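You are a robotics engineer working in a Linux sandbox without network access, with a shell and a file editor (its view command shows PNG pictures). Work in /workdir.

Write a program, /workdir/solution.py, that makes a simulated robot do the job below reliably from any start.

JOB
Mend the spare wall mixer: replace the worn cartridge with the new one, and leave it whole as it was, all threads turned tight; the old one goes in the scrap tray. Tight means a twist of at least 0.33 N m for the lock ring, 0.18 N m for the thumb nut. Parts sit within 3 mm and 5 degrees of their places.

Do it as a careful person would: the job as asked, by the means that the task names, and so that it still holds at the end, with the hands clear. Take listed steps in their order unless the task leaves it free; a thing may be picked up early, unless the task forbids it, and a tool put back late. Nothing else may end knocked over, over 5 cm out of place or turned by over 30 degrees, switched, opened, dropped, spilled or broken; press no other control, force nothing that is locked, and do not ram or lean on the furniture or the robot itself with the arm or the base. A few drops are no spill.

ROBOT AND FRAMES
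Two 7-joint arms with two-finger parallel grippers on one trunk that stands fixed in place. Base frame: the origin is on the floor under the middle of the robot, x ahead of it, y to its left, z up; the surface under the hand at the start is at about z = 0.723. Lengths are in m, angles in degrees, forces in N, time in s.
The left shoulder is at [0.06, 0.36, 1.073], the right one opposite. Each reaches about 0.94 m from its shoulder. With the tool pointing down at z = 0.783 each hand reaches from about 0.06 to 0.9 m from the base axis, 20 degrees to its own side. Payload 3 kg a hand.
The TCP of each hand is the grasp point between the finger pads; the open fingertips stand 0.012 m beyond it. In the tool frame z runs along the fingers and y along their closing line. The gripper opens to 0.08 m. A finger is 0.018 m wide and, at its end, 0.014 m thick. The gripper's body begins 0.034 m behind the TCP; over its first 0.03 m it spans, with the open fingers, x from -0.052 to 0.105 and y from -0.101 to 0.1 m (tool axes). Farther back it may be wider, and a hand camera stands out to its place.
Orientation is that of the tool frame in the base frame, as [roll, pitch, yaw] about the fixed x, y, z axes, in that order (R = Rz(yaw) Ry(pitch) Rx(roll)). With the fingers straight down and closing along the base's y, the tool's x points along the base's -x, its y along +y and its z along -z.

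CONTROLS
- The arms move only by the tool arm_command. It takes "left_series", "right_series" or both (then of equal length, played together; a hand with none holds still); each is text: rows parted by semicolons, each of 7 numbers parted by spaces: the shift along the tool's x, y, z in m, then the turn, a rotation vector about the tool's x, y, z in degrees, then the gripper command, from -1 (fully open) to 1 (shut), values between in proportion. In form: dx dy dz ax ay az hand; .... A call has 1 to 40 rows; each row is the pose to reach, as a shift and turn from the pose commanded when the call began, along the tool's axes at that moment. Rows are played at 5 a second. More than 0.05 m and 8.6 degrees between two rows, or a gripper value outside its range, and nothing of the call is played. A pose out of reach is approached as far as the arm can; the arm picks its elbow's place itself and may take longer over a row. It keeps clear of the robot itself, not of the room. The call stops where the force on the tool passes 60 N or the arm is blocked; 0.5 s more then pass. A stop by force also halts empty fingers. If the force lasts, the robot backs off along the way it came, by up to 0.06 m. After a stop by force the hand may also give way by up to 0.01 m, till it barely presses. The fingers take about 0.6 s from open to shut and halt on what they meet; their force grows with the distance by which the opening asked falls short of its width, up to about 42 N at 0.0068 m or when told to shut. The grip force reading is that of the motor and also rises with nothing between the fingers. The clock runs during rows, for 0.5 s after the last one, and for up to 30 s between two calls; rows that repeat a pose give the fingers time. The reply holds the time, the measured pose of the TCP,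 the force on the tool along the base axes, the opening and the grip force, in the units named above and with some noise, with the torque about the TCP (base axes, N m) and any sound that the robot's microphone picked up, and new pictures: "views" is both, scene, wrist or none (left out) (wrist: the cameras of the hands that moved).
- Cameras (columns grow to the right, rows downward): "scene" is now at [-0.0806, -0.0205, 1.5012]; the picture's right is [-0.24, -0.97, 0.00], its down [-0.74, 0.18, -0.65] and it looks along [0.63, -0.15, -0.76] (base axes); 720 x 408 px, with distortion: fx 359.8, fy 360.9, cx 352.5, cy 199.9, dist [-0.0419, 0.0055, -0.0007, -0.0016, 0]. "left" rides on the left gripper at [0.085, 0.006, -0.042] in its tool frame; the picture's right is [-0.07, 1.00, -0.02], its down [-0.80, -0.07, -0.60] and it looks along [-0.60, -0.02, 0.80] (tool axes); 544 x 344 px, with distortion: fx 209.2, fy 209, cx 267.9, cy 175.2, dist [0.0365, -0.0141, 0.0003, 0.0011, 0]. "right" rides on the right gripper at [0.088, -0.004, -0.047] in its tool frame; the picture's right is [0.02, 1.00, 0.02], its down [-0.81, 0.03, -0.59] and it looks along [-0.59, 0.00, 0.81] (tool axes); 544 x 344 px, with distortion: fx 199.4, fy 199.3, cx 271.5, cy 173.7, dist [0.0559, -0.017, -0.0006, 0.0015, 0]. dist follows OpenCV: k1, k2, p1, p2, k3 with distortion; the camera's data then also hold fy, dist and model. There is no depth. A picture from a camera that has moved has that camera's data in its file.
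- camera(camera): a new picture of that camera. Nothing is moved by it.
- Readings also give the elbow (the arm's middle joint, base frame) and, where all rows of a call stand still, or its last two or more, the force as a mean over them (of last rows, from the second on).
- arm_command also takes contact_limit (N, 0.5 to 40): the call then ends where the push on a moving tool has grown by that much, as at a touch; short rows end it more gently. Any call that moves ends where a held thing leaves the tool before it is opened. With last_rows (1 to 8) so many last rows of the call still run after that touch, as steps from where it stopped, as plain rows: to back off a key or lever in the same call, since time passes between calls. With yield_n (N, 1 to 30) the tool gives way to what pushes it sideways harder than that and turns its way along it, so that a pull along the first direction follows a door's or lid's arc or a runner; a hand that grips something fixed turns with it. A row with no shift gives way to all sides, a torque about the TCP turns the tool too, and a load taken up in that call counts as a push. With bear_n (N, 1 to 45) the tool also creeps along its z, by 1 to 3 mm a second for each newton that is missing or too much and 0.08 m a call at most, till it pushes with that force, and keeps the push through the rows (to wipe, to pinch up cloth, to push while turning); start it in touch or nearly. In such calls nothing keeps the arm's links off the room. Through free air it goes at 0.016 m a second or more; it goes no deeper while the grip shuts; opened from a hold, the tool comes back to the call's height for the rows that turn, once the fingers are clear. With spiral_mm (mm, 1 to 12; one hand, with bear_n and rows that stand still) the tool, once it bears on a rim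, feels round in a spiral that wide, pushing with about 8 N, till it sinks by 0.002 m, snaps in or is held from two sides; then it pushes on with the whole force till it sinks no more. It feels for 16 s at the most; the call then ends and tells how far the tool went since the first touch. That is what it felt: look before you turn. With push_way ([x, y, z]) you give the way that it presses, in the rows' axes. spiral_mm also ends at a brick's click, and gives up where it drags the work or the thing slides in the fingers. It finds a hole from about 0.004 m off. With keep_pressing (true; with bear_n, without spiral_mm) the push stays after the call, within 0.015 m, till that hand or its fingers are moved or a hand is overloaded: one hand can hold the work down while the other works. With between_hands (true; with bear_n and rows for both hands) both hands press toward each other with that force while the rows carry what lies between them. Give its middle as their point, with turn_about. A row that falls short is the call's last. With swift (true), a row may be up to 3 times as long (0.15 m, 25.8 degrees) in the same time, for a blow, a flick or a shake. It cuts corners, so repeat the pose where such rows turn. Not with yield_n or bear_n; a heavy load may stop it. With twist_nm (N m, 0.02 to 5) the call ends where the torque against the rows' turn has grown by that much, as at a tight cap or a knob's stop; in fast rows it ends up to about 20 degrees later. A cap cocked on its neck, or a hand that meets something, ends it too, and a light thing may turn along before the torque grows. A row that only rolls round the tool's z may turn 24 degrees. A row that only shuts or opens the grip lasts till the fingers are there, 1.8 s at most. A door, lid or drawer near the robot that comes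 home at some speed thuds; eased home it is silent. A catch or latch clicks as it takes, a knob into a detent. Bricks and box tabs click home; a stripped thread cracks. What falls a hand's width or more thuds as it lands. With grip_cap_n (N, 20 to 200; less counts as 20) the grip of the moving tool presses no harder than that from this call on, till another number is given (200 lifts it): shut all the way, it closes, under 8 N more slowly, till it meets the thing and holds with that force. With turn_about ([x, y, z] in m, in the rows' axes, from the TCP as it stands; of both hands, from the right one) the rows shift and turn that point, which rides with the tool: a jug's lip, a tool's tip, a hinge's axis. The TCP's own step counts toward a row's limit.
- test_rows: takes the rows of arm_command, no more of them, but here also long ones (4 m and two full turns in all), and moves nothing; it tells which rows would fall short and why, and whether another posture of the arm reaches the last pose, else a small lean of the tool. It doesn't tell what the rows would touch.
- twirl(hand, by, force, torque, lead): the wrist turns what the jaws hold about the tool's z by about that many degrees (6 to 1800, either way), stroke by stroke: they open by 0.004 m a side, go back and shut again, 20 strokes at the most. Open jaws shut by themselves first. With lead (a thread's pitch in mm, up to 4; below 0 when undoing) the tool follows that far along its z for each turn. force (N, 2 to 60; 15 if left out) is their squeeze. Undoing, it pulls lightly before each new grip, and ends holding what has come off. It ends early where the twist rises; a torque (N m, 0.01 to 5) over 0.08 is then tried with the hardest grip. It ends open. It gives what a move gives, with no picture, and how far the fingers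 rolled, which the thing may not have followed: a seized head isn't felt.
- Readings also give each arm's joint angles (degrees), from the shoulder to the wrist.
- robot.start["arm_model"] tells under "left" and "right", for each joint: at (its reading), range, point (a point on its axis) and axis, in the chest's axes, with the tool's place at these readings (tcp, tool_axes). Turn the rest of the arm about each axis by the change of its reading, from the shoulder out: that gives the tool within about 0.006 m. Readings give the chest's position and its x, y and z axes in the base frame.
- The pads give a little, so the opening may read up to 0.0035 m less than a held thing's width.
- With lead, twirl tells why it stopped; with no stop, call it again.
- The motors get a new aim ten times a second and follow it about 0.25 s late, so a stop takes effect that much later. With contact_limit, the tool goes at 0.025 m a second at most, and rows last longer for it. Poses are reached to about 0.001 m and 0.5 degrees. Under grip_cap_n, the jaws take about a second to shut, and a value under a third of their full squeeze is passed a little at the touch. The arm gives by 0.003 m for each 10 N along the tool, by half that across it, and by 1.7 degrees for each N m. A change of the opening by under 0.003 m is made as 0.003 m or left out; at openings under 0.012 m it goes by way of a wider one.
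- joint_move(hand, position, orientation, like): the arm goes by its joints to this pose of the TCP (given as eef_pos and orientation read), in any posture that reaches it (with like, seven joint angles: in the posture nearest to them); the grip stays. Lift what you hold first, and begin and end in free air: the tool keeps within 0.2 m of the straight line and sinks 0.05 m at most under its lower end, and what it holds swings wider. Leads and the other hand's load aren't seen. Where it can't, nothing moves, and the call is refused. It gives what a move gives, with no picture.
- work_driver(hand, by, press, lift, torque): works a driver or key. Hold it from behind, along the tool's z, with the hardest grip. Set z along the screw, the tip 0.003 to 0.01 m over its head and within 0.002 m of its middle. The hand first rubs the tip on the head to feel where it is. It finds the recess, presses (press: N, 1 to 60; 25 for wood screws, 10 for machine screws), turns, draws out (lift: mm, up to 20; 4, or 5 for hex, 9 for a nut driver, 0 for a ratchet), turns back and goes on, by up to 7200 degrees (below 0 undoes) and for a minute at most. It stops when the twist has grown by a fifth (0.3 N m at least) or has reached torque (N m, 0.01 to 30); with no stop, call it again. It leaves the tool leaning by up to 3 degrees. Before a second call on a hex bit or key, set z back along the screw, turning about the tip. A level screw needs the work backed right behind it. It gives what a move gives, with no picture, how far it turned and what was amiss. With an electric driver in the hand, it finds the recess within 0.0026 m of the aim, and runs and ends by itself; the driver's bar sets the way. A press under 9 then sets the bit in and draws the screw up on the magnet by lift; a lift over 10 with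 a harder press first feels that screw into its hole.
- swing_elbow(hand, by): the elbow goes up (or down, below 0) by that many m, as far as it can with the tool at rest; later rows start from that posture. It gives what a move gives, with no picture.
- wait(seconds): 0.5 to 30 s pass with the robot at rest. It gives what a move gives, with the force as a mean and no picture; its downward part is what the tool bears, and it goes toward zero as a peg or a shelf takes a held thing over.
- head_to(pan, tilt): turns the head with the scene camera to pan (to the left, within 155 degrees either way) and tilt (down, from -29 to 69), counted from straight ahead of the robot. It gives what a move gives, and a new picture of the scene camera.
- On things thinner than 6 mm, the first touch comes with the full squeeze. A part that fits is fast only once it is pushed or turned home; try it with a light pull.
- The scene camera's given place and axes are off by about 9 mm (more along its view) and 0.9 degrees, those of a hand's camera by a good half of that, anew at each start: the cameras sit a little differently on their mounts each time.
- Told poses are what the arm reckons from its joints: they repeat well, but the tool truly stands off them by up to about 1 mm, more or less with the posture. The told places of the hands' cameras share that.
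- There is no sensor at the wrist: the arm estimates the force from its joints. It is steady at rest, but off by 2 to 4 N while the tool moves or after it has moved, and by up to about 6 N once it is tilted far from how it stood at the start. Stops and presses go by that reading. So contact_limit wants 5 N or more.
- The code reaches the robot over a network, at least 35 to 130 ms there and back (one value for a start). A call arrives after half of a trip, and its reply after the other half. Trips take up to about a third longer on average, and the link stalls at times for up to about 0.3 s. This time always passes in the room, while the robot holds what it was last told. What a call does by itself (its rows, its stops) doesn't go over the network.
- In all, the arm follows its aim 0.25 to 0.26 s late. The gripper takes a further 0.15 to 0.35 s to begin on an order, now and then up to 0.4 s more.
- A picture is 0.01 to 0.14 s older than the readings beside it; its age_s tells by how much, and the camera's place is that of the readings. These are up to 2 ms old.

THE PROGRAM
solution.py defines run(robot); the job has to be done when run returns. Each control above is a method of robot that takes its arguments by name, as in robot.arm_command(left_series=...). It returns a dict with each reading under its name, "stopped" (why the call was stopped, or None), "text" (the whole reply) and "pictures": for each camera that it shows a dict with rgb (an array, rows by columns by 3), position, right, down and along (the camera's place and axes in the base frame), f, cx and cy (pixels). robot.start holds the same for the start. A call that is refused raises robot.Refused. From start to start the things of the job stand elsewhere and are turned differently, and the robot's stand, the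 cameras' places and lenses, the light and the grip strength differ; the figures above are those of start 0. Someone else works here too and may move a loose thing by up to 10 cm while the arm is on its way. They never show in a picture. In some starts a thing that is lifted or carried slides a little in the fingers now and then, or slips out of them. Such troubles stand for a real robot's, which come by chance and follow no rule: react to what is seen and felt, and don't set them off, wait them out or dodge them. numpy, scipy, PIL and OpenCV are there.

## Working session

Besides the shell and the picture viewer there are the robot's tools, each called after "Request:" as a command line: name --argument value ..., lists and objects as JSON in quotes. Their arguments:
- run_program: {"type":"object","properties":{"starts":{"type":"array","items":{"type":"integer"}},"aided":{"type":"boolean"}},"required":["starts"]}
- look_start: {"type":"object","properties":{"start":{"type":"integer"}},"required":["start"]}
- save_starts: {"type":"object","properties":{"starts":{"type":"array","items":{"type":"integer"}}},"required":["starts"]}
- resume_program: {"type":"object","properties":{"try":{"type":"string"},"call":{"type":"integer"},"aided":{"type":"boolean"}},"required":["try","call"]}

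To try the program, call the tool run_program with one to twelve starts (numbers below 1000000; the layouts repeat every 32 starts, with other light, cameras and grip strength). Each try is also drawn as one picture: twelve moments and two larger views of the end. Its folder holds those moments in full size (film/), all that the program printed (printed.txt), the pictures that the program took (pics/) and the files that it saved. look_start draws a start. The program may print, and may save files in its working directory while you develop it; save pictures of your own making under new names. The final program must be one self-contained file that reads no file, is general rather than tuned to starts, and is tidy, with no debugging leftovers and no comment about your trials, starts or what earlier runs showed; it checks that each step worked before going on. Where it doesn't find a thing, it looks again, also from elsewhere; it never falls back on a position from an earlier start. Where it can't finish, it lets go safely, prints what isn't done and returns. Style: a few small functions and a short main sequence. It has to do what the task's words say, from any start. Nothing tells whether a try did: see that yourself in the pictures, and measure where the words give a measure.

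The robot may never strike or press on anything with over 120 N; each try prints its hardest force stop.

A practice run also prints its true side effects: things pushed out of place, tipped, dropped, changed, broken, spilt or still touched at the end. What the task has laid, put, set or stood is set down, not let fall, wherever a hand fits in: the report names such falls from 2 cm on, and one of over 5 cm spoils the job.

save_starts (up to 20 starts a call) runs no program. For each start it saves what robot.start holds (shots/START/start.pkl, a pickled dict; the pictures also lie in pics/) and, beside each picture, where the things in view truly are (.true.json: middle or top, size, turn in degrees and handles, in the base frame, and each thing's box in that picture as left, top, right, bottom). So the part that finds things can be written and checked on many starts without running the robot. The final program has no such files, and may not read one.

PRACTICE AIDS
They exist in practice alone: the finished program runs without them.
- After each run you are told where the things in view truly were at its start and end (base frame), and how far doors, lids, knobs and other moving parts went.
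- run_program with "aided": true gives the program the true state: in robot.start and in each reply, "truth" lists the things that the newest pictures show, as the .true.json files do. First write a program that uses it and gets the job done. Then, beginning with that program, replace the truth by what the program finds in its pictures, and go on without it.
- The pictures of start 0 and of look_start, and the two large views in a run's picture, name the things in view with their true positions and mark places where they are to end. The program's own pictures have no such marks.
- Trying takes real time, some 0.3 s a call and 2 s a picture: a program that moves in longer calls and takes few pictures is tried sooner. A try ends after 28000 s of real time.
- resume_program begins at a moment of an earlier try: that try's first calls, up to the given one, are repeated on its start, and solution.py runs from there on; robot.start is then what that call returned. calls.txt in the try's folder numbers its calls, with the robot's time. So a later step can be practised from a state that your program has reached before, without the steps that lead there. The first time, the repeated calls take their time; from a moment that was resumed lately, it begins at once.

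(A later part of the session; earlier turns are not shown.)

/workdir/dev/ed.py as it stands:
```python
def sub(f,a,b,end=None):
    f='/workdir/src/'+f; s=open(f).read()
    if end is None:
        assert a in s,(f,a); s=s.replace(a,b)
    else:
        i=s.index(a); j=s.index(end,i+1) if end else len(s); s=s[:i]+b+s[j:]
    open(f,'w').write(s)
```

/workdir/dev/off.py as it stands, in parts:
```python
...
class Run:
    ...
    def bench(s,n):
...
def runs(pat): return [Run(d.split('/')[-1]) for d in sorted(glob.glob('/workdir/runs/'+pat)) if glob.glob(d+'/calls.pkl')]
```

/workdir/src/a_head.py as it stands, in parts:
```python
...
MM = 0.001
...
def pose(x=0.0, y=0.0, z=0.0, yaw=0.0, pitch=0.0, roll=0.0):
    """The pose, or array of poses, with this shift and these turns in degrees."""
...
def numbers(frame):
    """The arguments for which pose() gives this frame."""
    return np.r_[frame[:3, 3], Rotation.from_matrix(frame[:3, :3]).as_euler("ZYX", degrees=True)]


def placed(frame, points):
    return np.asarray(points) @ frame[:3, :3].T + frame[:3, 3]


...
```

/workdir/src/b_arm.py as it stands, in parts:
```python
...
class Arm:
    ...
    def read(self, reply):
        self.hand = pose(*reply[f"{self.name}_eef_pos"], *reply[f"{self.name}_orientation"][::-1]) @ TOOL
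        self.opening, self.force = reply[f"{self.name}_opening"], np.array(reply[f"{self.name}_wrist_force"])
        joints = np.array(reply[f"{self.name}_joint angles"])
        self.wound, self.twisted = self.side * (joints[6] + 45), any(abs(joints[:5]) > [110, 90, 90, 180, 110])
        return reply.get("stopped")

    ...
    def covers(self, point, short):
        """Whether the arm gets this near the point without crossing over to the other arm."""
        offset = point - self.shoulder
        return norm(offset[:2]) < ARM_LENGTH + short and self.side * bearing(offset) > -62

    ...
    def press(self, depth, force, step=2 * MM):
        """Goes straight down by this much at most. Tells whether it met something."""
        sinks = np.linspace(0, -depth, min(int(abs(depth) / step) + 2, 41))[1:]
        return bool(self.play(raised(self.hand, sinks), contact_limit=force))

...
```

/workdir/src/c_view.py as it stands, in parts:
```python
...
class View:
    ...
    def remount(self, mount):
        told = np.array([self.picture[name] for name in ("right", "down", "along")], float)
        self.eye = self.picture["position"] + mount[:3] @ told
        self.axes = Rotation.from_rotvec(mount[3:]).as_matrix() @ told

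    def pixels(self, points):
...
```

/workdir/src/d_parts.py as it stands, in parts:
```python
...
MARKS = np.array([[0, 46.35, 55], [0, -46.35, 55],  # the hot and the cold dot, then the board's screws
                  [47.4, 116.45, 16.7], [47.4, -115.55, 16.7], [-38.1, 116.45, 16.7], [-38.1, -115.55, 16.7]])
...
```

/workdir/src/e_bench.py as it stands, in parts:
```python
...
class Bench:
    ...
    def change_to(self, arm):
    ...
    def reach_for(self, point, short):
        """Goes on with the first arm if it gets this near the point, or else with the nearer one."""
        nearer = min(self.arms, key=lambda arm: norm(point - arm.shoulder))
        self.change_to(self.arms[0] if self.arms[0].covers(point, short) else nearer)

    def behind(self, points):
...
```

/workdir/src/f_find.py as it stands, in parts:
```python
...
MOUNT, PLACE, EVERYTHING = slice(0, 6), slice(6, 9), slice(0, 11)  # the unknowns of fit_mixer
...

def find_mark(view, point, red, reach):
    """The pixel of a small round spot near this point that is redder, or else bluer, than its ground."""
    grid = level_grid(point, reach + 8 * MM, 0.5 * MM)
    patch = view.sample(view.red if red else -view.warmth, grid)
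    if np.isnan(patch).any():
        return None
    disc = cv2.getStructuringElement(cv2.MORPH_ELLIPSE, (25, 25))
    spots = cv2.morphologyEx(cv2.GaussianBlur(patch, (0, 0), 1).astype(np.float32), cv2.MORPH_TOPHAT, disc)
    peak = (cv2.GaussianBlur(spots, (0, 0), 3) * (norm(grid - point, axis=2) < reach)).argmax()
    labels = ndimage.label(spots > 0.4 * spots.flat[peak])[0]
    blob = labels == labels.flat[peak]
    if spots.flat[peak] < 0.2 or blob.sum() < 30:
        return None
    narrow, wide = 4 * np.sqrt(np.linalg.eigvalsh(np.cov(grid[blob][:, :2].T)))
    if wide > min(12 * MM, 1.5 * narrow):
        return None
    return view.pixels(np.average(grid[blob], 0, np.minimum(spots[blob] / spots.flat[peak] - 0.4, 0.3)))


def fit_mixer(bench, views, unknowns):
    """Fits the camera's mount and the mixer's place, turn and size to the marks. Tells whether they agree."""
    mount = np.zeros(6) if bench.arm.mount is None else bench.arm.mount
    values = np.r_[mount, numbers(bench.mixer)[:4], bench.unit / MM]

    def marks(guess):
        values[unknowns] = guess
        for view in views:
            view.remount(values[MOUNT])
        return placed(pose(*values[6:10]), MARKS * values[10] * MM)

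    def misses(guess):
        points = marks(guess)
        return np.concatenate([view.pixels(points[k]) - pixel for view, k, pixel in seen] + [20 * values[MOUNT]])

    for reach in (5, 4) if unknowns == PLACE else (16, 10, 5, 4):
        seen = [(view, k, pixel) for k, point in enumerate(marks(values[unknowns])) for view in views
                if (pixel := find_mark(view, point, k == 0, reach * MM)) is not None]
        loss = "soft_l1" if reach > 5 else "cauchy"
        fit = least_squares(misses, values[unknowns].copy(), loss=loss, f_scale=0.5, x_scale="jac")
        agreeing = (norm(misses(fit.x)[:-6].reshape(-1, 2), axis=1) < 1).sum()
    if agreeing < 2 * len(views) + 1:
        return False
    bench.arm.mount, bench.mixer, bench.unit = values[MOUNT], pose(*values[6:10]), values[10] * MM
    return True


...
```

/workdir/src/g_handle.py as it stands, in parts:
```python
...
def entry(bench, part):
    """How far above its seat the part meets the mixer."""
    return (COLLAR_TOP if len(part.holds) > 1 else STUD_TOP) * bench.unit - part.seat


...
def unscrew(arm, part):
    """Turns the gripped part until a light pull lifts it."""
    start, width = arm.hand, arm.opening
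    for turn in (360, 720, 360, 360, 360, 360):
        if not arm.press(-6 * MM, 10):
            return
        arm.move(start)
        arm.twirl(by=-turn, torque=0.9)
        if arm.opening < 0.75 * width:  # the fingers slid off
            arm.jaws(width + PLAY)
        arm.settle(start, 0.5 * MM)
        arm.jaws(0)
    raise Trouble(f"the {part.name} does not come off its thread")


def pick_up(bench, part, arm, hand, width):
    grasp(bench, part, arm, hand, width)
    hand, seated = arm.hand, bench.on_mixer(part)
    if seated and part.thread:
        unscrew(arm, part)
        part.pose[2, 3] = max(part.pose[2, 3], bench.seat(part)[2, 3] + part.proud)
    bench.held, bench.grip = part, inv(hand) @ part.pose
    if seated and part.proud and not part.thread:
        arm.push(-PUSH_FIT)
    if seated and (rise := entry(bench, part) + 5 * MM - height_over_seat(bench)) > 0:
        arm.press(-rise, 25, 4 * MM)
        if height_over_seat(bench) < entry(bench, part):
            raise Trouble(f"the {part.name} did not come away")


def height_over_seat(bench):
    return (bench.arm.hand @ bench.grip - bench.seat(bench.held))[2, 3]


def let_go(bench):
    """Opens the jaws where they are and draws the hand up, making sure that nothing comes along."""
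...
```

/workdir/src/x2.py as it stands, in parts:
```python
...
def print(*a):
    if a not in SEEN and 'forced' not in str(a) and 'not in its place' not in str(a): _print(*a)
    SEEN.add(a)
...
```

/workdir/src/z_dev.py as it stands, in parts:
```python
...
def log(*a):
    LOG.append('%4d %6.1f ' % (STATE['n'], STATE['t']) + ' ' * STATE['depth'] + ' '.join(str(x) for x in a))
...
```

```bash
cd /workdir; cat dev/off.py | head -50; cat dev/mp.py; ls runs/056_start318/pics | sed -n 1,3p
```

```text
import glob,pickle,time,sys
from tools import load,montage,picmap
exec(''.join(open(f).read() for f in sorted(glob.glob('/workdir/src/[a-h]_*.py'))))
_src=open('/workdir/src/z_dev.py').read(); exec(_src[_src.index('def draw'):_src.index('def true_of')])
np.set_printoptions(precision=2,suppress=True,linewidth=200)
class FakeRobot:
    start=pickle.load(open('/workdir/shots/0/start.pkl','rb'))
class Run:
    def __init__(s,name):
        s.dir=glob.glob('/workdir/runs/'+name)[0]; s.name=s.dir.split('/')[-1]
        s.calls={c[0]:c for c in pickle.load(open(s.dir+'/calls.pkl','rb'))}; s.pics=picmap(s.dir)
    def view(s,n,mount='logged'):
        c=s.calls[n]; b=c[4]; cam=c[2].get('camera','scene')
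        if cam=='scene': return View(load(s.pics[n]))
        arm=Arm(FakeRobot,cam)
        v=View(dict(load(s.pics[n]),n=n),b['mount'] if isinstance(mount,str) else mount,[placed(b['hand'],f) for f in arm.fingers(b['opening'])]); v.hand=b['hand']
        return v
    def bench(s,n):
        c=s.calls[n]; b=c[4]; B=Bench(FakeRobot); B.mixer,B.unit,B.tray,B.grip=b['mixer'],b['unit'],b['tray'],b['grip']
        B.arm=B.arms[c[2].get('camera')=='right' or 'right_series' in c[2]]; B.arm.mount=b['mount']; B.arm.hand=b['hand']; B.arm.opening=b['opening']
        B.parts=make_parts(B.unit)
        for p in B.parts:
            p.pose=b['poses'].get(p.name)
            if p.name==b['held']: B.held=p
        B.arms.sort(key=lambda arm: norm(B.mixer[:3,3]-arm.shoulder))
        return B
    def truth(s,n=10**9):
        T={}
        for k,c in s.calls.items():
            if k<=n:
                for t in c[3].get('truth') or []: T[t['name'].replace('mixer ','')]=dict(t,n=k)
        return T
def runs(pat): return [Run(d.split('/')[-1]) for d in sorted(glob.glob('/workdir/runs/'+pat)) if glob.glob(d+'/calls.pkl')]
import sys
from tools import *
# mp.py scale cols run:a:b ...
ims=[]; sc=float(sys.argv[1])
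for spec in sys.argv[3:]:
    r,a,b=spec.split(':'); fs=picmap(glob.glob(f'/workdir/runs/{r}')[0])
    for k in sorted(fs):
        if int(a)<=k<=int(b):
            im=cv2.imread(fs[k])[...,::-1]
            if 'scene' not in fs[k]: im=im[::-1,::-1]
            else: im=cv2.resize(im,(544,344),interpolation=cv2.INTER_AREA)
            im=cv2.resize(im,None,fx=sc,fy=sc,interpolation=cv2.INTER_CUBIC if sc>=1 else cv2.INTER_AREA)
            im=(255*(im/255.)**0.75).astype(np.uint8); cv2.putText(im,'%s %d'%(r,k),(3,14),0,0.5,(255,255,0),1); ims.append(im)
montage(ims,int(sys.argv[2]),'/workdir/dev/m1.png')
000_left.json
000_left.png
000_right.json
```

Request:
resume_program --try "055_start316" --call 91 --aided true

```text
start 316: the program ran to its end; ended at 137 s after 2 calls; force stops 0; side effects: mx nut is still touched; picture: runs/058_start316/film.png
truly, at the start (base frame, m): new cartridge middle [0.774, -0.18, 0.749], turned 163.0 degrees; cover sleeve middle [0.696, 0.009, 0.8], turned -96.0 degrees; mixer lever middle [0.661, 0.012, 0.827], turned -96.0 degrees; thumb nut middle [0.696, 0.009, 0.849], turned 1.0 degrees; scrap top [0.651, -0.323, 0.715], turned -99.0 degrees; scrap tray middle [0.651, -0.323, 0.725], turned -99.0 degrees
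truly, at the end (base frame, m): new cartridge middle [0.774, -0.18, 0.749], turned 163.0 degrees; cover sleeve middle [0.696, 0.009, 0.8], turned -96.0 degrees; mixer lever middle [0.661, 0.012, 0.827], turned -96.0 degrees; thumb nut middle [0.696, 0.009, 0.849], turned 1.0 degrees; scrap top [0.651, -0.323, 0.715], turned -99.0 degrees; leaflet middle [1.046, -0.068, 0.842], turned -94.0 degrees; scrap tray middle [0.651, -0.323, 0.725], turned -99.0 degrees
start None [695.6   8.6 856.6] [2.2 1.2 1.4] 0.0228
press6 False [695.6   8.6 856.6] [ 4.7  1.6 -7. ] 0.0228
press False [695.6   8.6 856.7] [  9.7  -1.6 -19. ] 0.0228
```

```bash
cd /workdir/dev; python3 mp.py 0.6 4 056_start318:250:277; sed -n 28,60p ../runs/055_start316/calls.txt | awk '{printf "%s:%s:%s ", $1,$2,substr($4,1,3)}'
```

```text
28:35.5:arm 29:35.5:cam 30:36.7:arm 31:36.7:cam 32:38.8:arm 33:41.6:arm 34:43.3:joi 35:45.6:arm 36:46.4:arm 37:48.7:arm 38:49.6:joi 39:52.4:arm 40:52.4:cam 41:53.8:arm 42:53.8:cam 43:55.4:arm 44:55.4:cam 45:57.2:arm 46:57.2:cam 47:59.0:arm 48:59.0:cam 49:61.2:arm 50:61.2:cam 51:63.8:arm 52:63.8:cam 53:68.0:arm 54:68.0:cam 55:70.4:arm 56:70.5:cam 57:73.3:arm 58:73.3:cam 59:76.1:arm 60:76.2:cam 
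```

View /workdir/dev/m1.png

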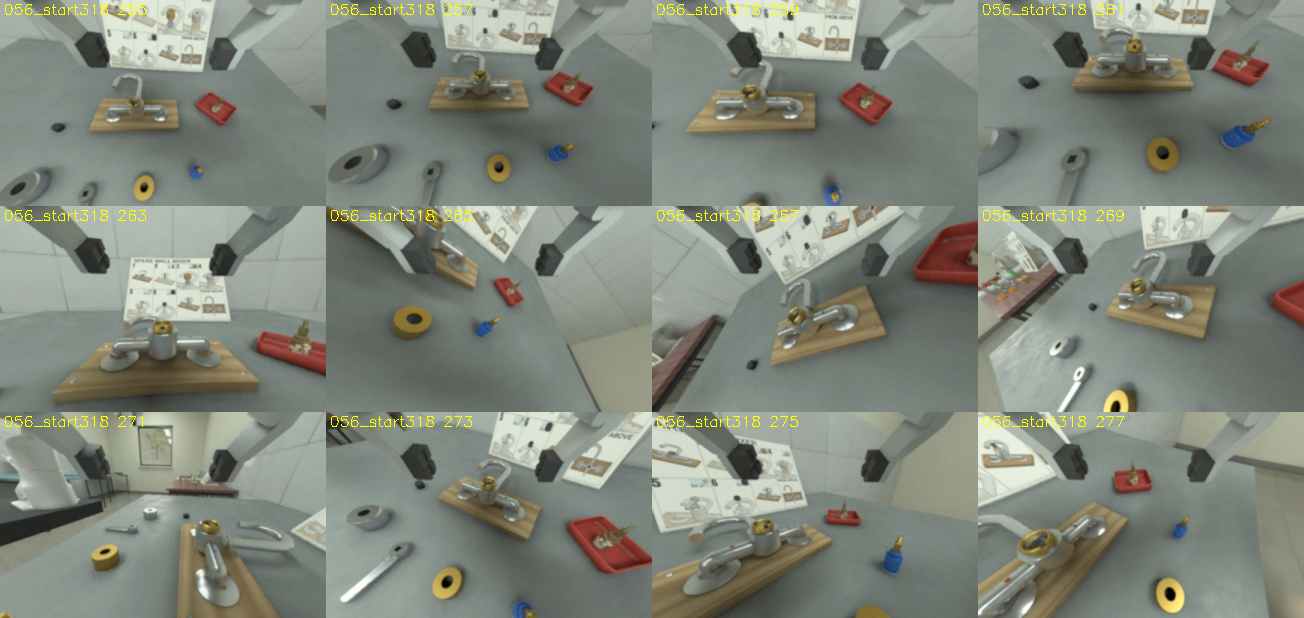

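```bash
cd /workdir/dev; cat > sv.py <<'E'
from off import *
import re
def fit2(bench, views, unknowns):
    values = np.r_[np.zeros(6), numbers(bench.mixer)[:4], bench.unit / MM]
    def marks(guess):
        values[unknowns] = guess
        for view in views: view.remount(values[MOUNT])
        return placed(pose(*values[6:10]), MARKS * values[10] * MM)
    def misses(guess):
        points = marks(guess)
        return np.concatenate([view.pixels(points[k]) - pixel for view, k, pixel in seen] + [20 * values[MOUNT]])
    for reach in (16, 10, 5, 4):
        seen = [(view, k, pixel) for k, point in enumerate(marks(values[unknowns])) for view in views
                if (pixel := find_mark(view, point, k == 0, reach * MM)) is not None]
        loss = "soft_l1" if reach > 5 else "cauchy"
        fit = least_squares(misses, values[unknowns].copy(), loss=loss, f_scale=0.5, x_scale="jac")
        ok = (norm(misses(fit.x)[:-6].reshape(-1, 2), axis=1) < 1)
    per=[sum(o for o,(v,_,_) in zip(ok,seen) if v is w) for w in views]
    return len(seen), ok.sum(), ''.join(map(str,per)), values[:6]*1000, (values[6:9]-bench.mixer[:3,3])*1000, values[10]-bench.unit/MM
if __name__=='__main__':
  for r in runs(sys.argv[1]):
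    L=[l for l in open(r.dir+'/log.txt') if 'fit_mixer ->' in l]
    ns=[int(l.split()[0]) for l in L]
    first=r.calls[ns[0]][2]['camera']
    for n in ns[1:int(sys.argv[2])+3]:
        if r.calls[n][2].get('camera')==first: continue
        cams=[k for k in sorted(r.calls) if k<=n and r.calls[k][1]=='camera'][-12:]
        B=r.bench(n); views=[r.view(k,None) for k in cams]
        d=norm((B.mixer[:3,3]-B.arm.shoulder)[:2])
        print(r.name,n,'d %.2f'%d,*fit2(B,views,EVERYTHING)); 
        if len(sys.argv)>3: print('      mount only    ',*fit2(B,views,MOUNT)[:4])
E
python3 sv.py 056_start318 4 1; python3 sv.py '05[34]_*' 3
```

```text
056_start318 277 d 0.91 21 16 112100231203 [  0.31   4.93   8.85 -10.44   8.87   4.7 ] [ 0.96 -0.37 -2.11] 0.010722112166924314
      mount only     18 13 002010131203 [-0.24  4.98  9.6  -7.46  0.73 10.87]
056_start318 323 d 0.91 20 20 014110331204 [-0.67  4.26 10.08 -4.23  4.17  7.41] [-0.45 -2.    1.73] -0.007309622462787546
      mount only     20 17 013100331203 [-0.53  4.5   9.6  -6.97  1.22  9.45]
056_start318 369 d 0.91 18 18 113010331203 [-0.63  4.41  7.58 -6.34  5.37  6.79] [ 0.54 -1.08 -0.71] 0.008858302344596503
      mount only     18 12 003010330101 [ 0.76  4.28  9.07 -6.41  4.44  8.24]
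056_start318 415 d 0.91 20 20 024100331204 [ 0.3   3.4  10.04 -5.49  7.1   6.41] [ 0.17 -1.11 -0.86] -0.0003937801517530648
      mount only     20 18 024100230204 [ 0.8   4.29  9.42 -6.9   4.74  9.48]
056_start318 461 d 0.91 17 17 013100331203 [-0.25  5.59  6.99 -5.54 10.26 -0.75] [ 2.33 -1.67  0.56] 0.008980246514523671
      mount only     17 14 013100130203 [-0.95  3.14  9.41 -1.9  -0.77  8.44]
056_start318 507 d 0.91 15 15 022000331103 [ -3.27   3.06   8.53  -3.58 -10.8   18.97] [ 0.    1.8  -2.87] 0.014906959033171185
      mount only     17 13 022000330003 [-1.21  4.29  9.11 -6.65 -2.52 11.93]
053_start155 286 d 0.82 42 39 566010441615 [ 3.18  4.69  6.61 -2.76 -3.39  2.05] [ 0.2  -0.12 -2.36] 0.009662008007434553
053_start181 286 d 0.82 40 38 665100441605 [-6.09 -0.55 10.01  2.09  4.94 -4.74] [-0.24 -0.1  -0.52] 0.0029322882741029677
053_start187 287 d 0.82 46 41 615311451635 [-0.64  5.3  -9.18 -2.57  1.7  -1.43] [-0.41 -0.05  0.38] -0.0010833772950606946
053_start59 286 d 0.82 36 36 646100450514 [ -7.96  -5.85  -0.81  -0.3   -4.08 -13.02] [ 1.16  0.17 -1.55] 0.005164778700900374
053_start91 353 d 0.82 47 45 656311541535 [-0.56  0.47 12.98  2.28  2.11 -1.22] [-0.72  0.67  1.37] 0.0027748415322337294
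054_start180 63 d 0.84 39 37 665100341425 [ 0.83  2.97 -0.55  5.22 -8.33  2.15] [ 0.17  0.69 -0.41] 0.005202766567895534
054_start182 63 d 0.78 43 43 666301331635 [ 5.14  1.45 -6.33  3.31  4.28  3.03] [-0.44 -0.2   0.08] 3.960474529640656e-05
054_start183 62 d 0.81 37 36 665100331515 [-0.48 -1.7   5.45  1.25 -4.79  2.93] [-0.57 -0.09 -1.49] 0.0016890034766188222
054_start184 291 d 0.88 41 41 566210542604 [-5.15 -2.16 10.22 -3.47 -3.72 -9.17] [-0.5   0.42 -1.13] 0.003281946540245273
054_start188 62 d 0.73 42 42 666212341524 [ -1.93   0.26 -11.1   -4.18 -10.09   1.92] [ 0.3  -0.67 -0.01] 0.0015581706095200154
054_start190 277 d 0.91 40 40 656110442515 [-0.79 -1.8  -1.61  6.34 -3.28 -5.12] [ 0.71 -0.05 -0.03] 0.0020787213143838024
054_start192 291 d 0.71 48 45 666113651325 [-1.53 -6.35  3.8  -3.75 -4.98 -0.11] [ 0.29  0.58 -0.35] 0.004635766772680627
```

```bash
cd /workdir/dev; nproc; cat > sv2.py <<'E'
import sv, off, sys, inspect
from sv import *
from multiprocessing import Pool
src=open('/workdir/src/f_find.py').read(); src=src[src.index('def find_mark'):src.index('def fit_mixer')]
def job(a):
    name,n=a; r=Run(name)
    cams=[k for k in sorted(r.calls) if k<=n and r.calls[k][1]=='camera'][-12:]
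    B=r.bench(n); views=[r.view(k,None) for k in cams]; out=[]
    for thr in (0.2,0.15,0.1):
        exec(src.replace('< 0.2 or','< %s or'%thr),sv.__dict__)
        out.append(fit2(B,views,EVERYTHING))
    return '%s %d '%(name,n)+' | '.join('%d/%d %s'%(o[1],o[0],np.round(np.r_[o[3]-out[0][3]*(k>0 and n<45),(o[4]-out[0][4])[2],1000*(o[5]-out[0][5])],1) if k or n>45 else '') for k,o in enumerate(out)), out[0][1]
jobs=[]
for pat in sys.argv[2:]:
  for r in runs(pat):
    ns=[int(l.split()[0]) for l in open(r.dir+'/log.txt') if 'fit_mixer ->' in l]
    if not ns or ns[0]>45 or ns[0]<20: continue
    first=r.calls[ns[0]][2]['camera']
    if sys.argv[1]=='1': jobs.append((r.name,ns[0]))
    else: jobs+= [(r.name,n) for n in ns if r.calls[n][2].get('camera')!=first][:6]
with Pool(4) as p: res=p.map(job,jobs)
print(sorted(int(c) for _,c in res))
for s,_ in sorted(res,key=lambda x:x[1])[:14]: print(re.sub(' +',' ',s))
E
python3 sv2.py 2 056_start318; timeout 550 python3 sv2.py 1 '05[0-6]_*' '04*' '03*'
```

```text
2
[15, 16, 17, 18, 20, 20]
056_start318 507 15/15 [ -3.3 3.1 8.5 -3.6 -10.8 19. 0. 0. ] | 20/22 [-0.9 3.8 8.1 -4.2 0.3 17.5 1.4 -5.5] | 22/24 [-1.2 3.9 8. -4.5 -0.2 15.4 1.1 -4.7]
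056_start318 277 16/21 [ 0.3 4.9 8.8 -10.4 8.9 4.7 0. 0. ] | 20/22 [ 0. 4.5 8.6 -9.1 8.3 5.1 -0.3 1.3] | 22/25 [ 0.8 5.2 9.6 -13.7 11.7 4. -0.1 -3.8]
056_start318 461 17/17 [-0.2 5.6 7. -5.5 10.3 -0.7 0. 0. ] | 21/21 [-0.2 4.9 6.9 -2.8 10.1 -0.4 -0.2 0.9] | 22/22 [-0.1 4.9 6.9 -2.7 10.6 -0.6 -0.1 0.6]
056_start318 369 18/18 [-0.6 4.4 7.6 -6.3 5.4 6.8 0. 0. ] | 20/21 [-0.9 3.9 7.6 -4.6 4.7 5.8 -0.4 0.5] | 25/25 [ 0.5 3.7 7.2 -4.6 10.2 7.4 -0.6 1. ]
056_start318 323 20/20 [-0.7 4.3 10.1 -4.2 4.2 7.4 0. 0. ] | 24/24 [ 0.6 4.4 9.3 -4.7 9.4 8.3 -0.4 3.1] | 24/25 [ 0.7 4.1 9.2 -4.5 10.2 8. -0.5 3.1]
056_start318 415 20/20 [ 0.3 3.4 10. -5.5 7.1 6.4 0. 0. ] | 23/24 [-0.1 2. 9.6 -0.1 5.7 7.9 -1.1 5.6] | 26/27 [ 1.1 2.9 9. -1.2 12.3 5. 0.2 2.3]
[0, 6, 29, 30, 31, 31, 32, 33, 33, 33, 33, 33, 33, 34, 34, 34, 34, 34, 34, 34, 34, 34, 34, 35, 35, 35, 35, 35, 35, 35, 35, 35, 35, 35, 36, 36, 36, 36, 36, 36, 36, 36, 36, 36, 36, 36, 36, 36, 36, 36, 37, 37, 37, 37, 37, 37, 37, 37, 37, 37, 38, 38, 38, 38, 38, 38, 38, 38, 38, 38, 39, 39, 39, 39, 39, 39, 39, 39, 39, 40, 40, 40, 40, 40, 40, 41, 41, 41, 41, 41, 41, 41, 41, 41, 42, 42, 42, 42, 43, 43, 43, 43, 44, 45, 45, 45, 46, 46]
036_start97 28 0/0 | 0/0 [0. 0. 0. 0. 0. 0. 0. 0.] | 0/0 [0. 0. 0. 0. 0. 0. 0. 0.]
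049_start153 26 6/6 | 6/6 [0. 0. 0. 0. 0. 0. 0. 0.] | 6/6 [0. 0. 0. 0. 0. 0. 0. 0.]
053_start168 27 29/34 | 29/34 [0. 0. 0. 0. 0. 0. 0. 0.] | 29/34 [ 0. 0. 0. -0. -0. -0. -0. -0.]
053_start91 27 30/35 | 30/35 [ 0. -0. 0. 0. 0. 0. -0. -0.] | 30/36 [ 0. -0. -0. 0.3 0.1 0. -0. 0. ]
052_start159 27 31/35 | 31/35 [0. 0. 0. 0. 0. 0. 0. 0.] | 31/35 [0. 0. 0. 0. 0. 0. 0. 0.]
047_start145 27 31/36 | 32/37 [-0. 0.1 -0. -0.2 -0. -0.3 0.1 -0.1] | 32/37 [-0. 0.1 -0. -0.2 -0. -0.3 0.1 -0.1]
030_start1 25 32/36 | 32/36 [0. 0. 0. 0. 0. 0. 0. 0.] | 32/36 [0. 0. 0. 0. 0. 0. 0. 0.]
053_start178 27 33/34 | 33/34 [ 0. -0. 0. 0. -0. -0. -0. -0.] | 33/34 [ 0. -0. 0. 0. -0. -0. -0. -0.]
054_start168 27 33/35 | 33/35 [ 0. -0. 0. 0. 0. -0. -0. -0.] | 33/35 [ 0. -0. 0. 0. 0. -0. -0. -0.]
054_start191 27 33/35 | 33/35 [0. 0. 0. 0. 0. 0. 0. 0.] | 35/37 [ 0.2 0. -0.2 0. 0.5 0.3 -0.1 0.8]
041_start97 27 33/35 | 34/37 [ 0. 0. 0.1 -0.2 0.3 -0.4 0. -0.5] | 33/36 [ 0. 0. 0.1 -0.1 0.2 -0.3 0. -0.3]
032_start6 25 33/35 | 33/35 [ 0. 0. -0. -0. 0. -0. 0. 0.] | 33/36 [ 0. 0.1 0. -0.2 -0.1 0. 0. 0. ]
036_start105 25 33/35 | 33/35 [0. 0. 0. 0. 0. 0. 0. 0.] | 33/35 [0. 0. 0. 0. 0. 0. 0. 0.]
052_start155 27 34/40 | 34/40 [0. 0. 0. 0. 0. 0. 0. 0.] | 34/40 [0. 0. 0. 0. 0. 0. 0. 0.]
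```

```bash
cd /workdir/dev; cat > e.py <<'E'
from ed import sub
sub('g_handle.py', "        if not arm.press(-6 * MM, 10):", "        if not arm.press(-13 * MM, 10):")
sub('g_handle.py', """        if height_over_seat(bench) < entry(bench, part):
            raise""", """        if height_over_seat(bench) < entry(bench, part):
            let_go(bench)
            raise""")
sub('f_find.py', "spots.flat[peak] < 0.2 or", "spots.flat[peak] < 0.12 or")
sub('f_find.py', "agreeing < 2 * len(views) + 1", "agreeing < len(views) + 2")
sub('e_bench.py', """or else with the nearer one.\"\"\"
        nearer = min(self.arms, key=lambda arm: norm(point - arm.shoulder))
        self.change_to(self.arms[0] if self.arms[0].covers(point, short) else nearer)
""", """or if the other is hardly nearer.\"\"\"
        first, other = self.arms
        gain = norm(point - first.shoulder) - norm(point - other.shoulder)
        self.change_to(first if first.covers(point, short) or gain < 0.02 else other)
""")
E
python3 e.py; cd ..; ./build.sh
```

```text
1470 ../solution.py
```

Request:
run_program --starts '[318,316,193,194,195,196,197,198,199,212,222,220]' --aided true

```text
start 318: the program ran to its end; ended at 1257 s after 566 calls; force stops 0; side effects: none; picture: runs/059_start318/film.png
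truly, at the start (base frame, m): new cartridge middle [0.583, 0.063, 0.764], turned 33.0 degrees; cover sleeve middle [0.719, 0.262, 0.816], turned -77.0 degrees; mixer lever middle [0.685, 0.254, 0.843], turned -77.0 degrees; thumb nut middle [0.719, 0.262, 0.865], turned -69.0 degrees; scrap top [0.805, -0.004, 0.73], turned 56.0 degrees
truly, at the end (base frame, m): cover sleeve middle [0.72, 0.262, 0.816], turned -77.0 degrees; mixer lever middle [0.685, 0.253, 0.845], turned -76.0 degrees; thumb nut middle [0.719, 0.262, 0.864], turned 143.0 degrees; worn cartridge middle [0.8, -0.003, 0.768], turned -94.0 degrees; scrap top [0.805, -0.004, 0.73], turned 56.0 degrees
The mixer is mended, and the worn cartridge is in the scrap tray.
calls 566 time 1256.6 cpu 70

start 316: the program ran to its end; ended at 1604 s after 731 calls; force stops 0; side effects: none; picture: runs/059_start316/film.png
truly, at the start (base frame, m): new cartridge middle [0.774, -0.18, 0.749], turned 163.0 degrees; cover sleeve middle [0.696, 0.009, 0.8], turned -96.0 degrees; mixer lever middle [0.661, 0.012, 0.827], turned -96.0 degrees; thumb nut middle [0.696, 0.009, 0.849], turned 1.0 degrees; scrap top [0.651, -0.323, 0.715], turned -99.0 degrees; scrap tray middle [0.651, -0.323, 0.725], turned -99.0 degrees
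truly, at the end (base frame, m): cover sleeve middle [0.696, 0.008, 0.8], turned -96.0 degrees; mixer lever middle [0.662, 0.012, 0.828], turned -96.0 degrees; thumb nut middle [0.696, 0.009, 0.848], turned -33.0 degrees; worn cartridge middle [0.645, -0.32, 0.727], turned -111.0 degrees; scrap top [0.65, -0.323, 0.715], turned -99.0 degrees
Setback: the part slipped out of the fingers.
The mixer is mended, and the worn cartridge is in the scrap tray.
calls 731 time 1604.3 cpu 93

start 193: the program ran to its end; ended at 1461 s after 631 calls; force stops 0; side effects: none; picture: runs/059_start193/film.png
truly, at the start (base frame, m): new cartridge middle [0.764, -0.144, 0.767], turned -176.0 degrees; cover sleeve middle [0.711, 0.023, 0.823], turned -102.0 degrees; mixer lever middle [0.674, 0.031, 0.852], turned -102.0 degrees; thumb nut middle [0.711, 0.023, 0.876], turned 26.0 degrees; scrap top [0.588, -0.141, 0.73], turned 125.0 degrees; scrap tray middle [0.588, -0.141, 0.74], turned 125.0 degrees
truly, at the end (base frame, m): cover sleeve middle [0.711, 0.022, 0.823], turned -102.0 degrees; mixer lever middle [0.674, 0.03, 0.854], turned -101.0 degrees; thumb nut middle [0.711, 0.023, 0.874], turned -159.0 degrees; worn cartridge middle [0.586, -0.142, 0.771], turned -101.0 degrees; scrap top [0.588, -0.141, 0.73], turned 125.0 degrees
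The mixer is mended, and the worn cartridge is in the scrap tray.
calls 631 time 1460.9 cpu 77

start 194: the program ran to its end; ended at 1814 s after 829 calls; force stops 0; side effects: none; picture: runs/059_start194/film.png
truly, at the start (base frame, m): new cartridge middle [0.681, -0.104, 0.763], turned -5.0 degrees; cover sleeve middle [0.674, 0.071, 0.813], turned -95.0 degrees; mixer lever middle [0.64, 0.074, 0.84], turned -95.0 degrees; thumb nut middle [0.674, 0.071, 0.859], turned -95.0 degrees; scrap top [0.649, -0.271, 0.73], turned -97.0 degrees; scrap tray middle [0.649, -0.271, 0.739], turned -97.0 degrees
truly, at the end (base frame, m): cover sleeve middle [0.675, 0.071, 0.813], turned -95.0 degrees; mixer lever middle [0.641, 0.072, 0.84], turned -93.0 degrees; thumb nut middle [0.674, 0.071, 0.859], turned 164.0 degrees; worn cartridge middle [0.643, -0.264, 0.742], turned -93.0 degrees; scrap top [0.649, -0.27, 0.73], turned -97.0 degrees
Setback: the part slipped out of the fingers.
Setback: the part slipped out of the fingers.
The mixer is mended, and the worn cartridge is in the scrap tray.
calls 829 time 1814.3 cpu 107

start 195: the program ran to its end; ended at 1412 s after 595 calls; force stops 0; side effects: none; picture: runs/059_start195/film.png
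truly, at the start (base frame, m): new cartridge middle [0.632, -0.002, 0.764], turned 5.0 degrees; cover sleeve middle [0.619, 0.199, 0.813], turned -81.0 degrees; mixer lever middle [0.585, 0.193, 0.839], turned -81.0 degrees; thumb nut middle [0.619, 0.199, 0.859], turned 157.0 degrees; scrap top [0.685, -0.131, 0.731], turned -77.0 degrees; scrap tray middle [0.685, -0.131, 0.74], turned -77.0 degrees; leaflet middle [0.871, 0.304, 0.855], turned -87.0 degrees
truly, at the end (base frame, m): cover sleeve middle [0.619, 0.198, 0.813], turned -81.0 degrees; mixer lever middle [0.586, 0.193, 0.84], turned -80.0 degrees; thumb nut middle [0.619, 0.199, 0.858], turned -2.0 degrees; worn cartridge middle [0.68, -0.133, 0.767], turned -92.0 degrees; scrap top [0.685, -0.131, 0.731], turned -77.0 degrees
The mixer is mended, and the worn cartridge is in the scrap tray.
calls 595 time 1411.6 cpu 70

start 196: the program ran to its end; ended at 1466 s after 614 calls; force stops 0; side effects: none; picture: runs/059_start196/film.png
truly, at the start (base frame, m): new cartridge middle [0.544, -0.114, 0.764], turned -6.0 degrees; cover sleeve middle [0.66, 0.028, 0.818], turned -101.0 degrees; mixer lever middle [0.624, 0.036, 0.848], turned -101.0 degrees; thumb nut middle [0.66, 0.028, 0.868], turned -101.0 degrees; scrap top [0.678, -0.175, 0.728], turned 2.0 degrees; scrap tray middle [0.678, -0.175, 0.738], turned 2.0 degrees
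truly, at the end (base frame, m): cover sleeve middle [0.66, 0.028, 0.818], turned -101.0 degrees; mixer lever middle [0.624, 0.035, 0.848], turned -101.0 degrees; thumb nut middle [0.66, 0.028, 0.868], turned 78.0 degrees; worn cartridge middle [0.673, -0.174, 0.768], turned -105.0 degrees; scrap top [0.678, -0.175, 0.728], turned 2.0 degrees
The mixer is mended, and the worn cartridge is in the scrap tray.
calls 614 time 1465.5 cpu 73

start 197: the program ran to its end; ended at 1413 s after 578 calls; force stops 0; side effects: none; picture: runs/059_start197/film.png
truly, at the start (base frame, m): new cartridge middle [0.611, 0.115, 0.756], turned -5.0 degrees; cover sleeve middle [0.656, 0.275, 0.811], turned -86.0 degrees; mixer lever middle [0.619, 0.272, 0.841], turned -86.0 degrees; thumb nut middle [0.656, 0.275, 0.861], turned -86.0 degrees; scrap top [0.663, -0.051, 0.72], turned -68.0 degrees; scrap tray middle [0.663, -0.051, 0.729], turned -68.0 degrees
truly, at the end (base frame, m): cover sleeve middle [0.656, 0.275, 0.811], turned -86.0 degrees; mixer lever middle [0.619, 0.273, 0.841], turned -87.0 degrees; thumb nut middle [0.656, 0.275, 0.861], turned -179.0 degrees; worn cartridge middle [0.66, -0.052, 0.76], turned -82.0 degrees; scrap top [0.663, -0.051, 0.72], turned -68.0 degrees
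The mixer is mended, and the worn cartridge is in the scrap tray.
calls 578 time 1413.3 cpu 74

start 198: the program ran to its end; ended at 1393 s after 625 calls; force stops 0; side effects: none; picture: runs/059_start198/film.png
truly, at the start (base frame, m): new cartridge middle [0.531, -0.08, 0.764], turned -36.0 degrees; cover sleeve middle [0.651, 0.119, 0.819], turned -85.0 degrees; mixer lever middle [0.614, 0.116, 0.849], turned -85.0 degrees; thumb nut middle [0.651, 0.119, 0.87], turned 78.0 degrees; scrap top [0.728, -0.156, 0.728], turned 176.0 degrees; scrap tray middle [0.728, -0.156, 0.737], turned 176.0 degrees
truly, at the end (base frame, m): cover sleeve middle [0.651, 0.118, 0.819], turned -84.0 degrees; mixer lever middle [0.615, 0.115, 0.849], turned -84.0 degrees; thumb nut middle [0.651, 0.119, 0.869], turned 44.0 degrees; worn cartridge middle [0.72, -0.156, 0.768], turned -95.0 degrees; scrap top [0.728, -0.156, 0.728], turned 176.0 degrees
The mixer is mended, and the worn cartridge is in the scrap tray.
calls 625 time 1393.1 cpu 69

start 199: the program ran to its end; ended at 1392 s after 623 calls; force stops 0; side effects: none; picture: runs/059_start199/film.png
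truly, at the start (base frame, m): new cartridge middle [0.648, -0.092, 0.761], turned -177.0 degrees; cover sleeve middle [0.692, 0.054, 0.813], turned -95.0 degrees; mixer lever middle [0.656, 0.057, 0.839], turned -95.0 degrees; thumb nut middle [0.692, 0.054, 0.861], turned 13.0 degrees; scrap top [0.674, -0.254, 0.728], turned -76.0 degrees; scrap tray middle [0.674, -0.254, 0.738], turned -76.0 degrees
truly, at the end (base frame, m): cover sleeve middle [0.692, 0.054, 0.812], turned -97.0 degrees; mixer lever middle [0.657, 0.057, 0.84], turned -95.0 degrees; thumb nut middle [0.692, 0.054, 0.859], turned 4.0 degrees; worn cartridge middle [0.668, -0.254, 0.765], turned -91.0 degrees; scrap top [0.674, -0.254, 0.728], turned -76.0 degrees
The mixer is mended, and the worn cartridge is in the scrap tray.
calls 623 time 1391.9 cpu 64

start 212: the program ran to its end; ended at 1554 s after 651 calls; force stops 0; side effects: none; picture: runs/059_start212/film.png
truly, at the start (base frame, m): new cartridge middle [0.772, -0.027, 0.753], turned -1.0 degrees; cover sleeve middle [0.73, 0.141, 0.806], turned -98.0 degrees; mixer lever middle [0.694, 0.146, 0.834], turned -98.0 degrees; thumb nut middle [0.73, 0.141, 0.854], turned 22.0 degrees; scrap top [0.743, -0.117, 0.718], turned -47.0 degrees; scrap tray middle [0.743, -0.117, 0.728], turned -47.0 degrees
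truly, at the end (base frame, m): cover sleeve middle [0.731, 0.141, 0.805], turned -98.0 degrees; mixer lever middle [0.695, 0.146, 0.834], turned -98.0 degrees; thumb nut middle [0.73, 0.141, 0.854], turned 90.0 degrees; worn cartridge middle [0.737, -0.114, 0.757], turned -106.0 degrees; scrap top [0.743, -0.117, 0.718], turned -47.0 degrees
Setback: the new cartridge does not get to its place.
The mixer is mended, and the worn cartridge is in the scrap tray.
calls 651 time 1553.6 cpu 74

start 222: the program ran to its end; ended at 1285 s after 563 calls; force stops 1, the hardest at 60 N; side effects: none; picture: runs/059_start222/film.png
truly, at the start (base frame, m): new cartridge middle [0.583, 0.063, 0.764], turned 33.0 degrees; cover sleeve middle [0.719, 0.262, 0.816], turned -77.0 degrees; mixer lever middle [0.685, 0.254, 0.843], turned -77.0 degrees; thumb nut middle [0.719, 0.262, 0.865], turned -69.0 degrees; scrap top [0.805, -0.004, 0.73], turned 56.0 degrees
truly, at the end (base frame, m): cover sleeve middle [0.72, 0.262, 0.816], turned -77.0 degrees; mixer lever middle [0.686, 0.254, 0.845], turned -78.0 degrees; thumb nut middle [0.719, 0.262, 0.864], turned 136.0 degrees; worn cartridge middle [0.801, -0.002, 0.768], turned -94.0 degrees; scrap top [0.805, -0.004, 0.73], turned 56.0 degrees
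The mixer is mended, and the worn cartridge is in the scrap tray.
calls 563 time 1285.0 cpu 70

start 220: the program ran to its end; ended at 4703 s after 1502 calls; force stops 0; side effects: none; picture: runs/059_start220/film.png
truly, at the start (base frame, m): new cartridge middle [0.774, -0.18, 0.749], turned 163.0 degrees; cover sleeve middle [0.696, 0.009, 0.8], turned -96.0 degrees; mixer lever middle [0.661, 0.012, 0.827], turned -96.0 degrees; thumb nut middle [0.696, 0.009, 0.849], turned 1.0 degrees; scrap top [0.651, -0.323, 0.715], turned -99.0 degrees; scrap tray middle [0.651, -0.323, 0.725], turned -99.0 degrees
truly, at the end (base frame, m): new cartridge middle [0.695, 0.008, 0.812], turned -93.0 degrees; cover sleeve middle [0.697, 0.008, 0.8], turned -96.0 degrees; mixer lever middle [0.485, 0.176, 0.722], turned -99.0 degrees; thumb nut middle [0.682, 0.236, 0.72], turned 0.0 degrees; worn cartridge middle [0.642, -0.322, 0.753], turned -99.0 degrees; scrap top [0.651, -0.323, 0.715], turned -99.0 degrees
Setback: the lever is nowhere to be seen.
Setback: the lever is nowhere to be seen.
                                  ^^^^^^^^^^^^^^^^^^^^^^^^^^^^^^^^^^^^
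RuntimeError: too many calls

calls 1502 time 4702.7 cpu 2159
```

```bash
cd /workdir; n=$(grep ' fit lever' runs/059_start220/log.txt | awk '{print $1}' | head -1); echo $n; W=170 dev/lg 059_start220 $n $((n+22)); W=170 dev/lg 059_start220 0 $n | grep "MEASURED\|fit_mixer\|FIT lever" | head -24;  n=$(grep '!! set_down' runs/059_start212/log.txt | awk '{print $1}' | head -1); W=170 dev/lg 059_start212 $((n-14)) $((n+12)) | grep -v FIT
```

```text
511
 511 1087.6 FIT cover sleeve x3 0.28 at [1.5 -0.4 72.2 -0. -1.4 -0.2] tilt 1 TRUE@511 [1.3 -1.2 73.3] yaw 0 tilt 0 
 511 1087.6 measure -> MEASURED cover sleeve [1.5 -0.4 72.2 -0. -1.4 -0.2] tilt 1 TRUE@511 [1.3 -1.2 73.3] yaw 0 tilt 0 
 511 1087.6 fit lever
 513 1094.3 ** MOVED mixer lever since 512 [0.471, 0.117, 0.722] -94.0 -> [0.485, 0.176, 0.722] -99.0 0 hand [506.7 116.5 829.4]
 513 1094.3 . {12} z 60.3 open 79.8 F [0.2, 1.0, 0.6] 
 520 1104.5 measure -> False (4s)
 520 1104.5 search lever
 524 1145.9 . {12} z 66.9 open 79.8 F [-0.9, -0.2, 0.7] 
 531 1155.6 FIT lever x3 0.12 at [-371.9 252.1 18.1 86. -5. 90. ] tilt 90 TRUE@531 [-227.8 142.5 0.3] yaw -3 tilt 0 
 531 1155.6 FIT lever x3 0.12 at [-371.9 252.1 18.1 86. -5. 90. ] tilt 90 TRUE@531 [-227.8 142.5 0.3] yaw -3 tilt 0 
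 531 1155.6 measure -> False (16s)
 27 30.6 fit_mixer -> True [695.91, 9.05, 711.01, -6.3] s 1.031 mount [3.7 -2.4 6.3 -1.3 1.4 3. ] 
 62 79.5 fit_mixer -> True [696.24, 8.86, 711.57, -6.19] s 1.032 mount [1.8 -4.6 -0.9 -3.7 1.7 4.3] 
 71 93.3 measure -> MEASURED new cartridge [98.6 -181. 0.9 -103.8 0. 0. ] tilt 0 TRUE@71 [98.4 -179.3 -0. ] yaw -101 tilt 0 (8s)
 85 125.5 measure -> MEASURED thumb nut [0.2 0.2 127.7 0. 0.2 1.7] tilt 2 TRUE@85 [0.1 -0. 129. ] yaw 97 tilt 0 
 122 258.9 measure -> MEASURED thumb nut [-38.8 224.7 -0.8 6.3 0. 0. ] tilt 0 TRUE@122 [-38.7 224.1 -0. ] yaw 96 tilt 0 
 130 274.0 FIT lever x3 0.30 at [0.6 0.7 105.7 0.5 -2.8 0.7] tilt 3 TRUE@130 [-35.1 0.1 103. ] yaw 0 tilt 4 
 130 274.0 FIT lever x3 0.14 at [3.1 1.4 18.3 -87.5 0. 0. ] tilt 0 TRUE@130 [-35.1 0.1 103. ] yaw 0 tilt 4 
 130 274.0 FIT lever x3 0.11 at [8. -3. 15.2 92.9 0. 0. ] tilt 0 TRUE@130 [-35.1 0.1 103. ] yaw 0 tilt 4 
 130 274.0 FIT lever x3 0.12 at [21.5 11.2 11.6 -88.1 0. 0. ] tilt 0 TRUE@130 [-35.1 0.1 103. ] yaw 0 tilt 4 
 130 274.0 measure -> MEASURED lever [0.6 0.7 105.7 0.5 -2.8 0.7] tilt 3 TRUE@130 [-35.1 0.1 103. ] yaw 0 tilt 4 (6s)
 154 321.5 FIT lever x3 0.27 at [-200.3 85.2 -0.5 2.5 0. 0. ] tilt 0 TRUE@154 [-235.4 82.6 -0. ] yaw 2 tilt 0 
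 154 321.5 measure -> MEASURED lever [-200.3 85.2 -0.5 2.5 0. 0. ] tilt 0 TRUE@154 [-235.4 82.6 -0. ] yaw 2 tilt 0 (4s)
 164 342.3 measure -> MEASURED cover sleeve [1.3 -0.5 71.3 0. -1.5 -0.9] tilt 2 TRUE@164 [0.1 -0. 73. ] yaw 0 tilt 0 
 192 391.1 measure -> MEASURED cover sleeve [-180.3 200.3 -0.9 6.3 0. 0. ] tilt 0 TRUE@192 [-179.9 199.4 -0. ] yaw 0 tilt 0 
 202 408.4 measure -> MEASURED lock ring [0.1 0.6 73.8 0. 0.2 0.6] tilt 1 TRUE@202 [0.1 -0. 76. ] yaw 139 tilt 0 
 244 552.0 measure -> MEASURED lock ring [-200.5 -19.6 -1.1 6.3 0. 0. ] tilt 0 TRUE@244 [-199.9 -20.1 -0. ] yaw 141 tilt 0 
 254 567.8 measure -> MEASURED worn cartridge [0.2 0. 62.5 -1.8 0.1 0.1] tilt 0 TRUE@254 [-0.9 -0.1 63. ] yaw 0 tilt 0 
 313 667.5 measure -> MEASURED worn cartridge [-15.9 -334.7 5.3 -3.1 0. 0. ] tilt 0 TRUE@313 [-17.3 -335. 4. ] yaw -3 tilt 0 
 320 681.5 measure -> MEASURED new cartridge [98.6 -180.9 0.7 -102.9 0. 0. ] tilt 0 TRUE@320 [98.4 -179.3 -0. ] yaw -101 tilt 0 (3s)
 354 744.9 measure -> MEASURED new cartridge [-200.6 -139.3 -0.2 -1.4 0. 0. ] tilt 0 TRUE@354 [-201.8 -140. -0. ] yaw -1 tilt 0 (3s)
 366 767.7 fit_mixer -> True [695.86, 9.27, 710.88, -6.3] s 1.031 mount [3.7 -2.4 6.3 -1.3 1.4 3. ] 
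 402 807.5 measure -> MEASURED new cartridge [0.2 -0.5 62.5 0.3 0.8 -0.2] tilt 1 TRUE@402 [-0.7 -1.4 63.1] yaw 2 tilt 0 
 411 825.3 measure -> MEASURED lock ring [-200.2 -20.1 -1. 6.3 0. 0. ] tilt 0 TRUE@411 [-199.8 -20.3 0.1] yaw 141 tilt 0 
 423 843.1 fit_mixer -> True [695.71, 9.11, 710.84, -6.3] s 1.031 mount [3.7 -2.4 6.3 -1.3 1.4 3. ] 
 324 746.2 . {12} z 108.8 open 79.8 F [0.0, 0.6, 0.9] 
 329 753.1 . {10} z 52.8 open 38.3 F [-0.6, 1.1, 0.5] 
 333 756.8 grasp -> opening 16.5 
 333 756.8 set_down [-200. -160. 0. 0. 0. 0.]
 336 766.0 . {6} z 53.4 open 16.5 F [2.0, -1.8, -0.2] TOUCH
 336 766.0 !! set_down the new cartridge does not get to its place
 336 766.0 !! park the new cartridge does not get to its place
 336 766.0 !! fit the new cartridge does not get to its place
 336 766.0 set_down [-100. 300. 0. -60. 0. 0.]
 340 781.6 . {6} z 53.6 open 16.5 F [1.1, 1.7, -1.6] TOUCH
 342 783.6 . {6} z 51.3 open 26.4 F [1.3, 1.2, -2.1] 
 346 789.5 fit new cartridge
```

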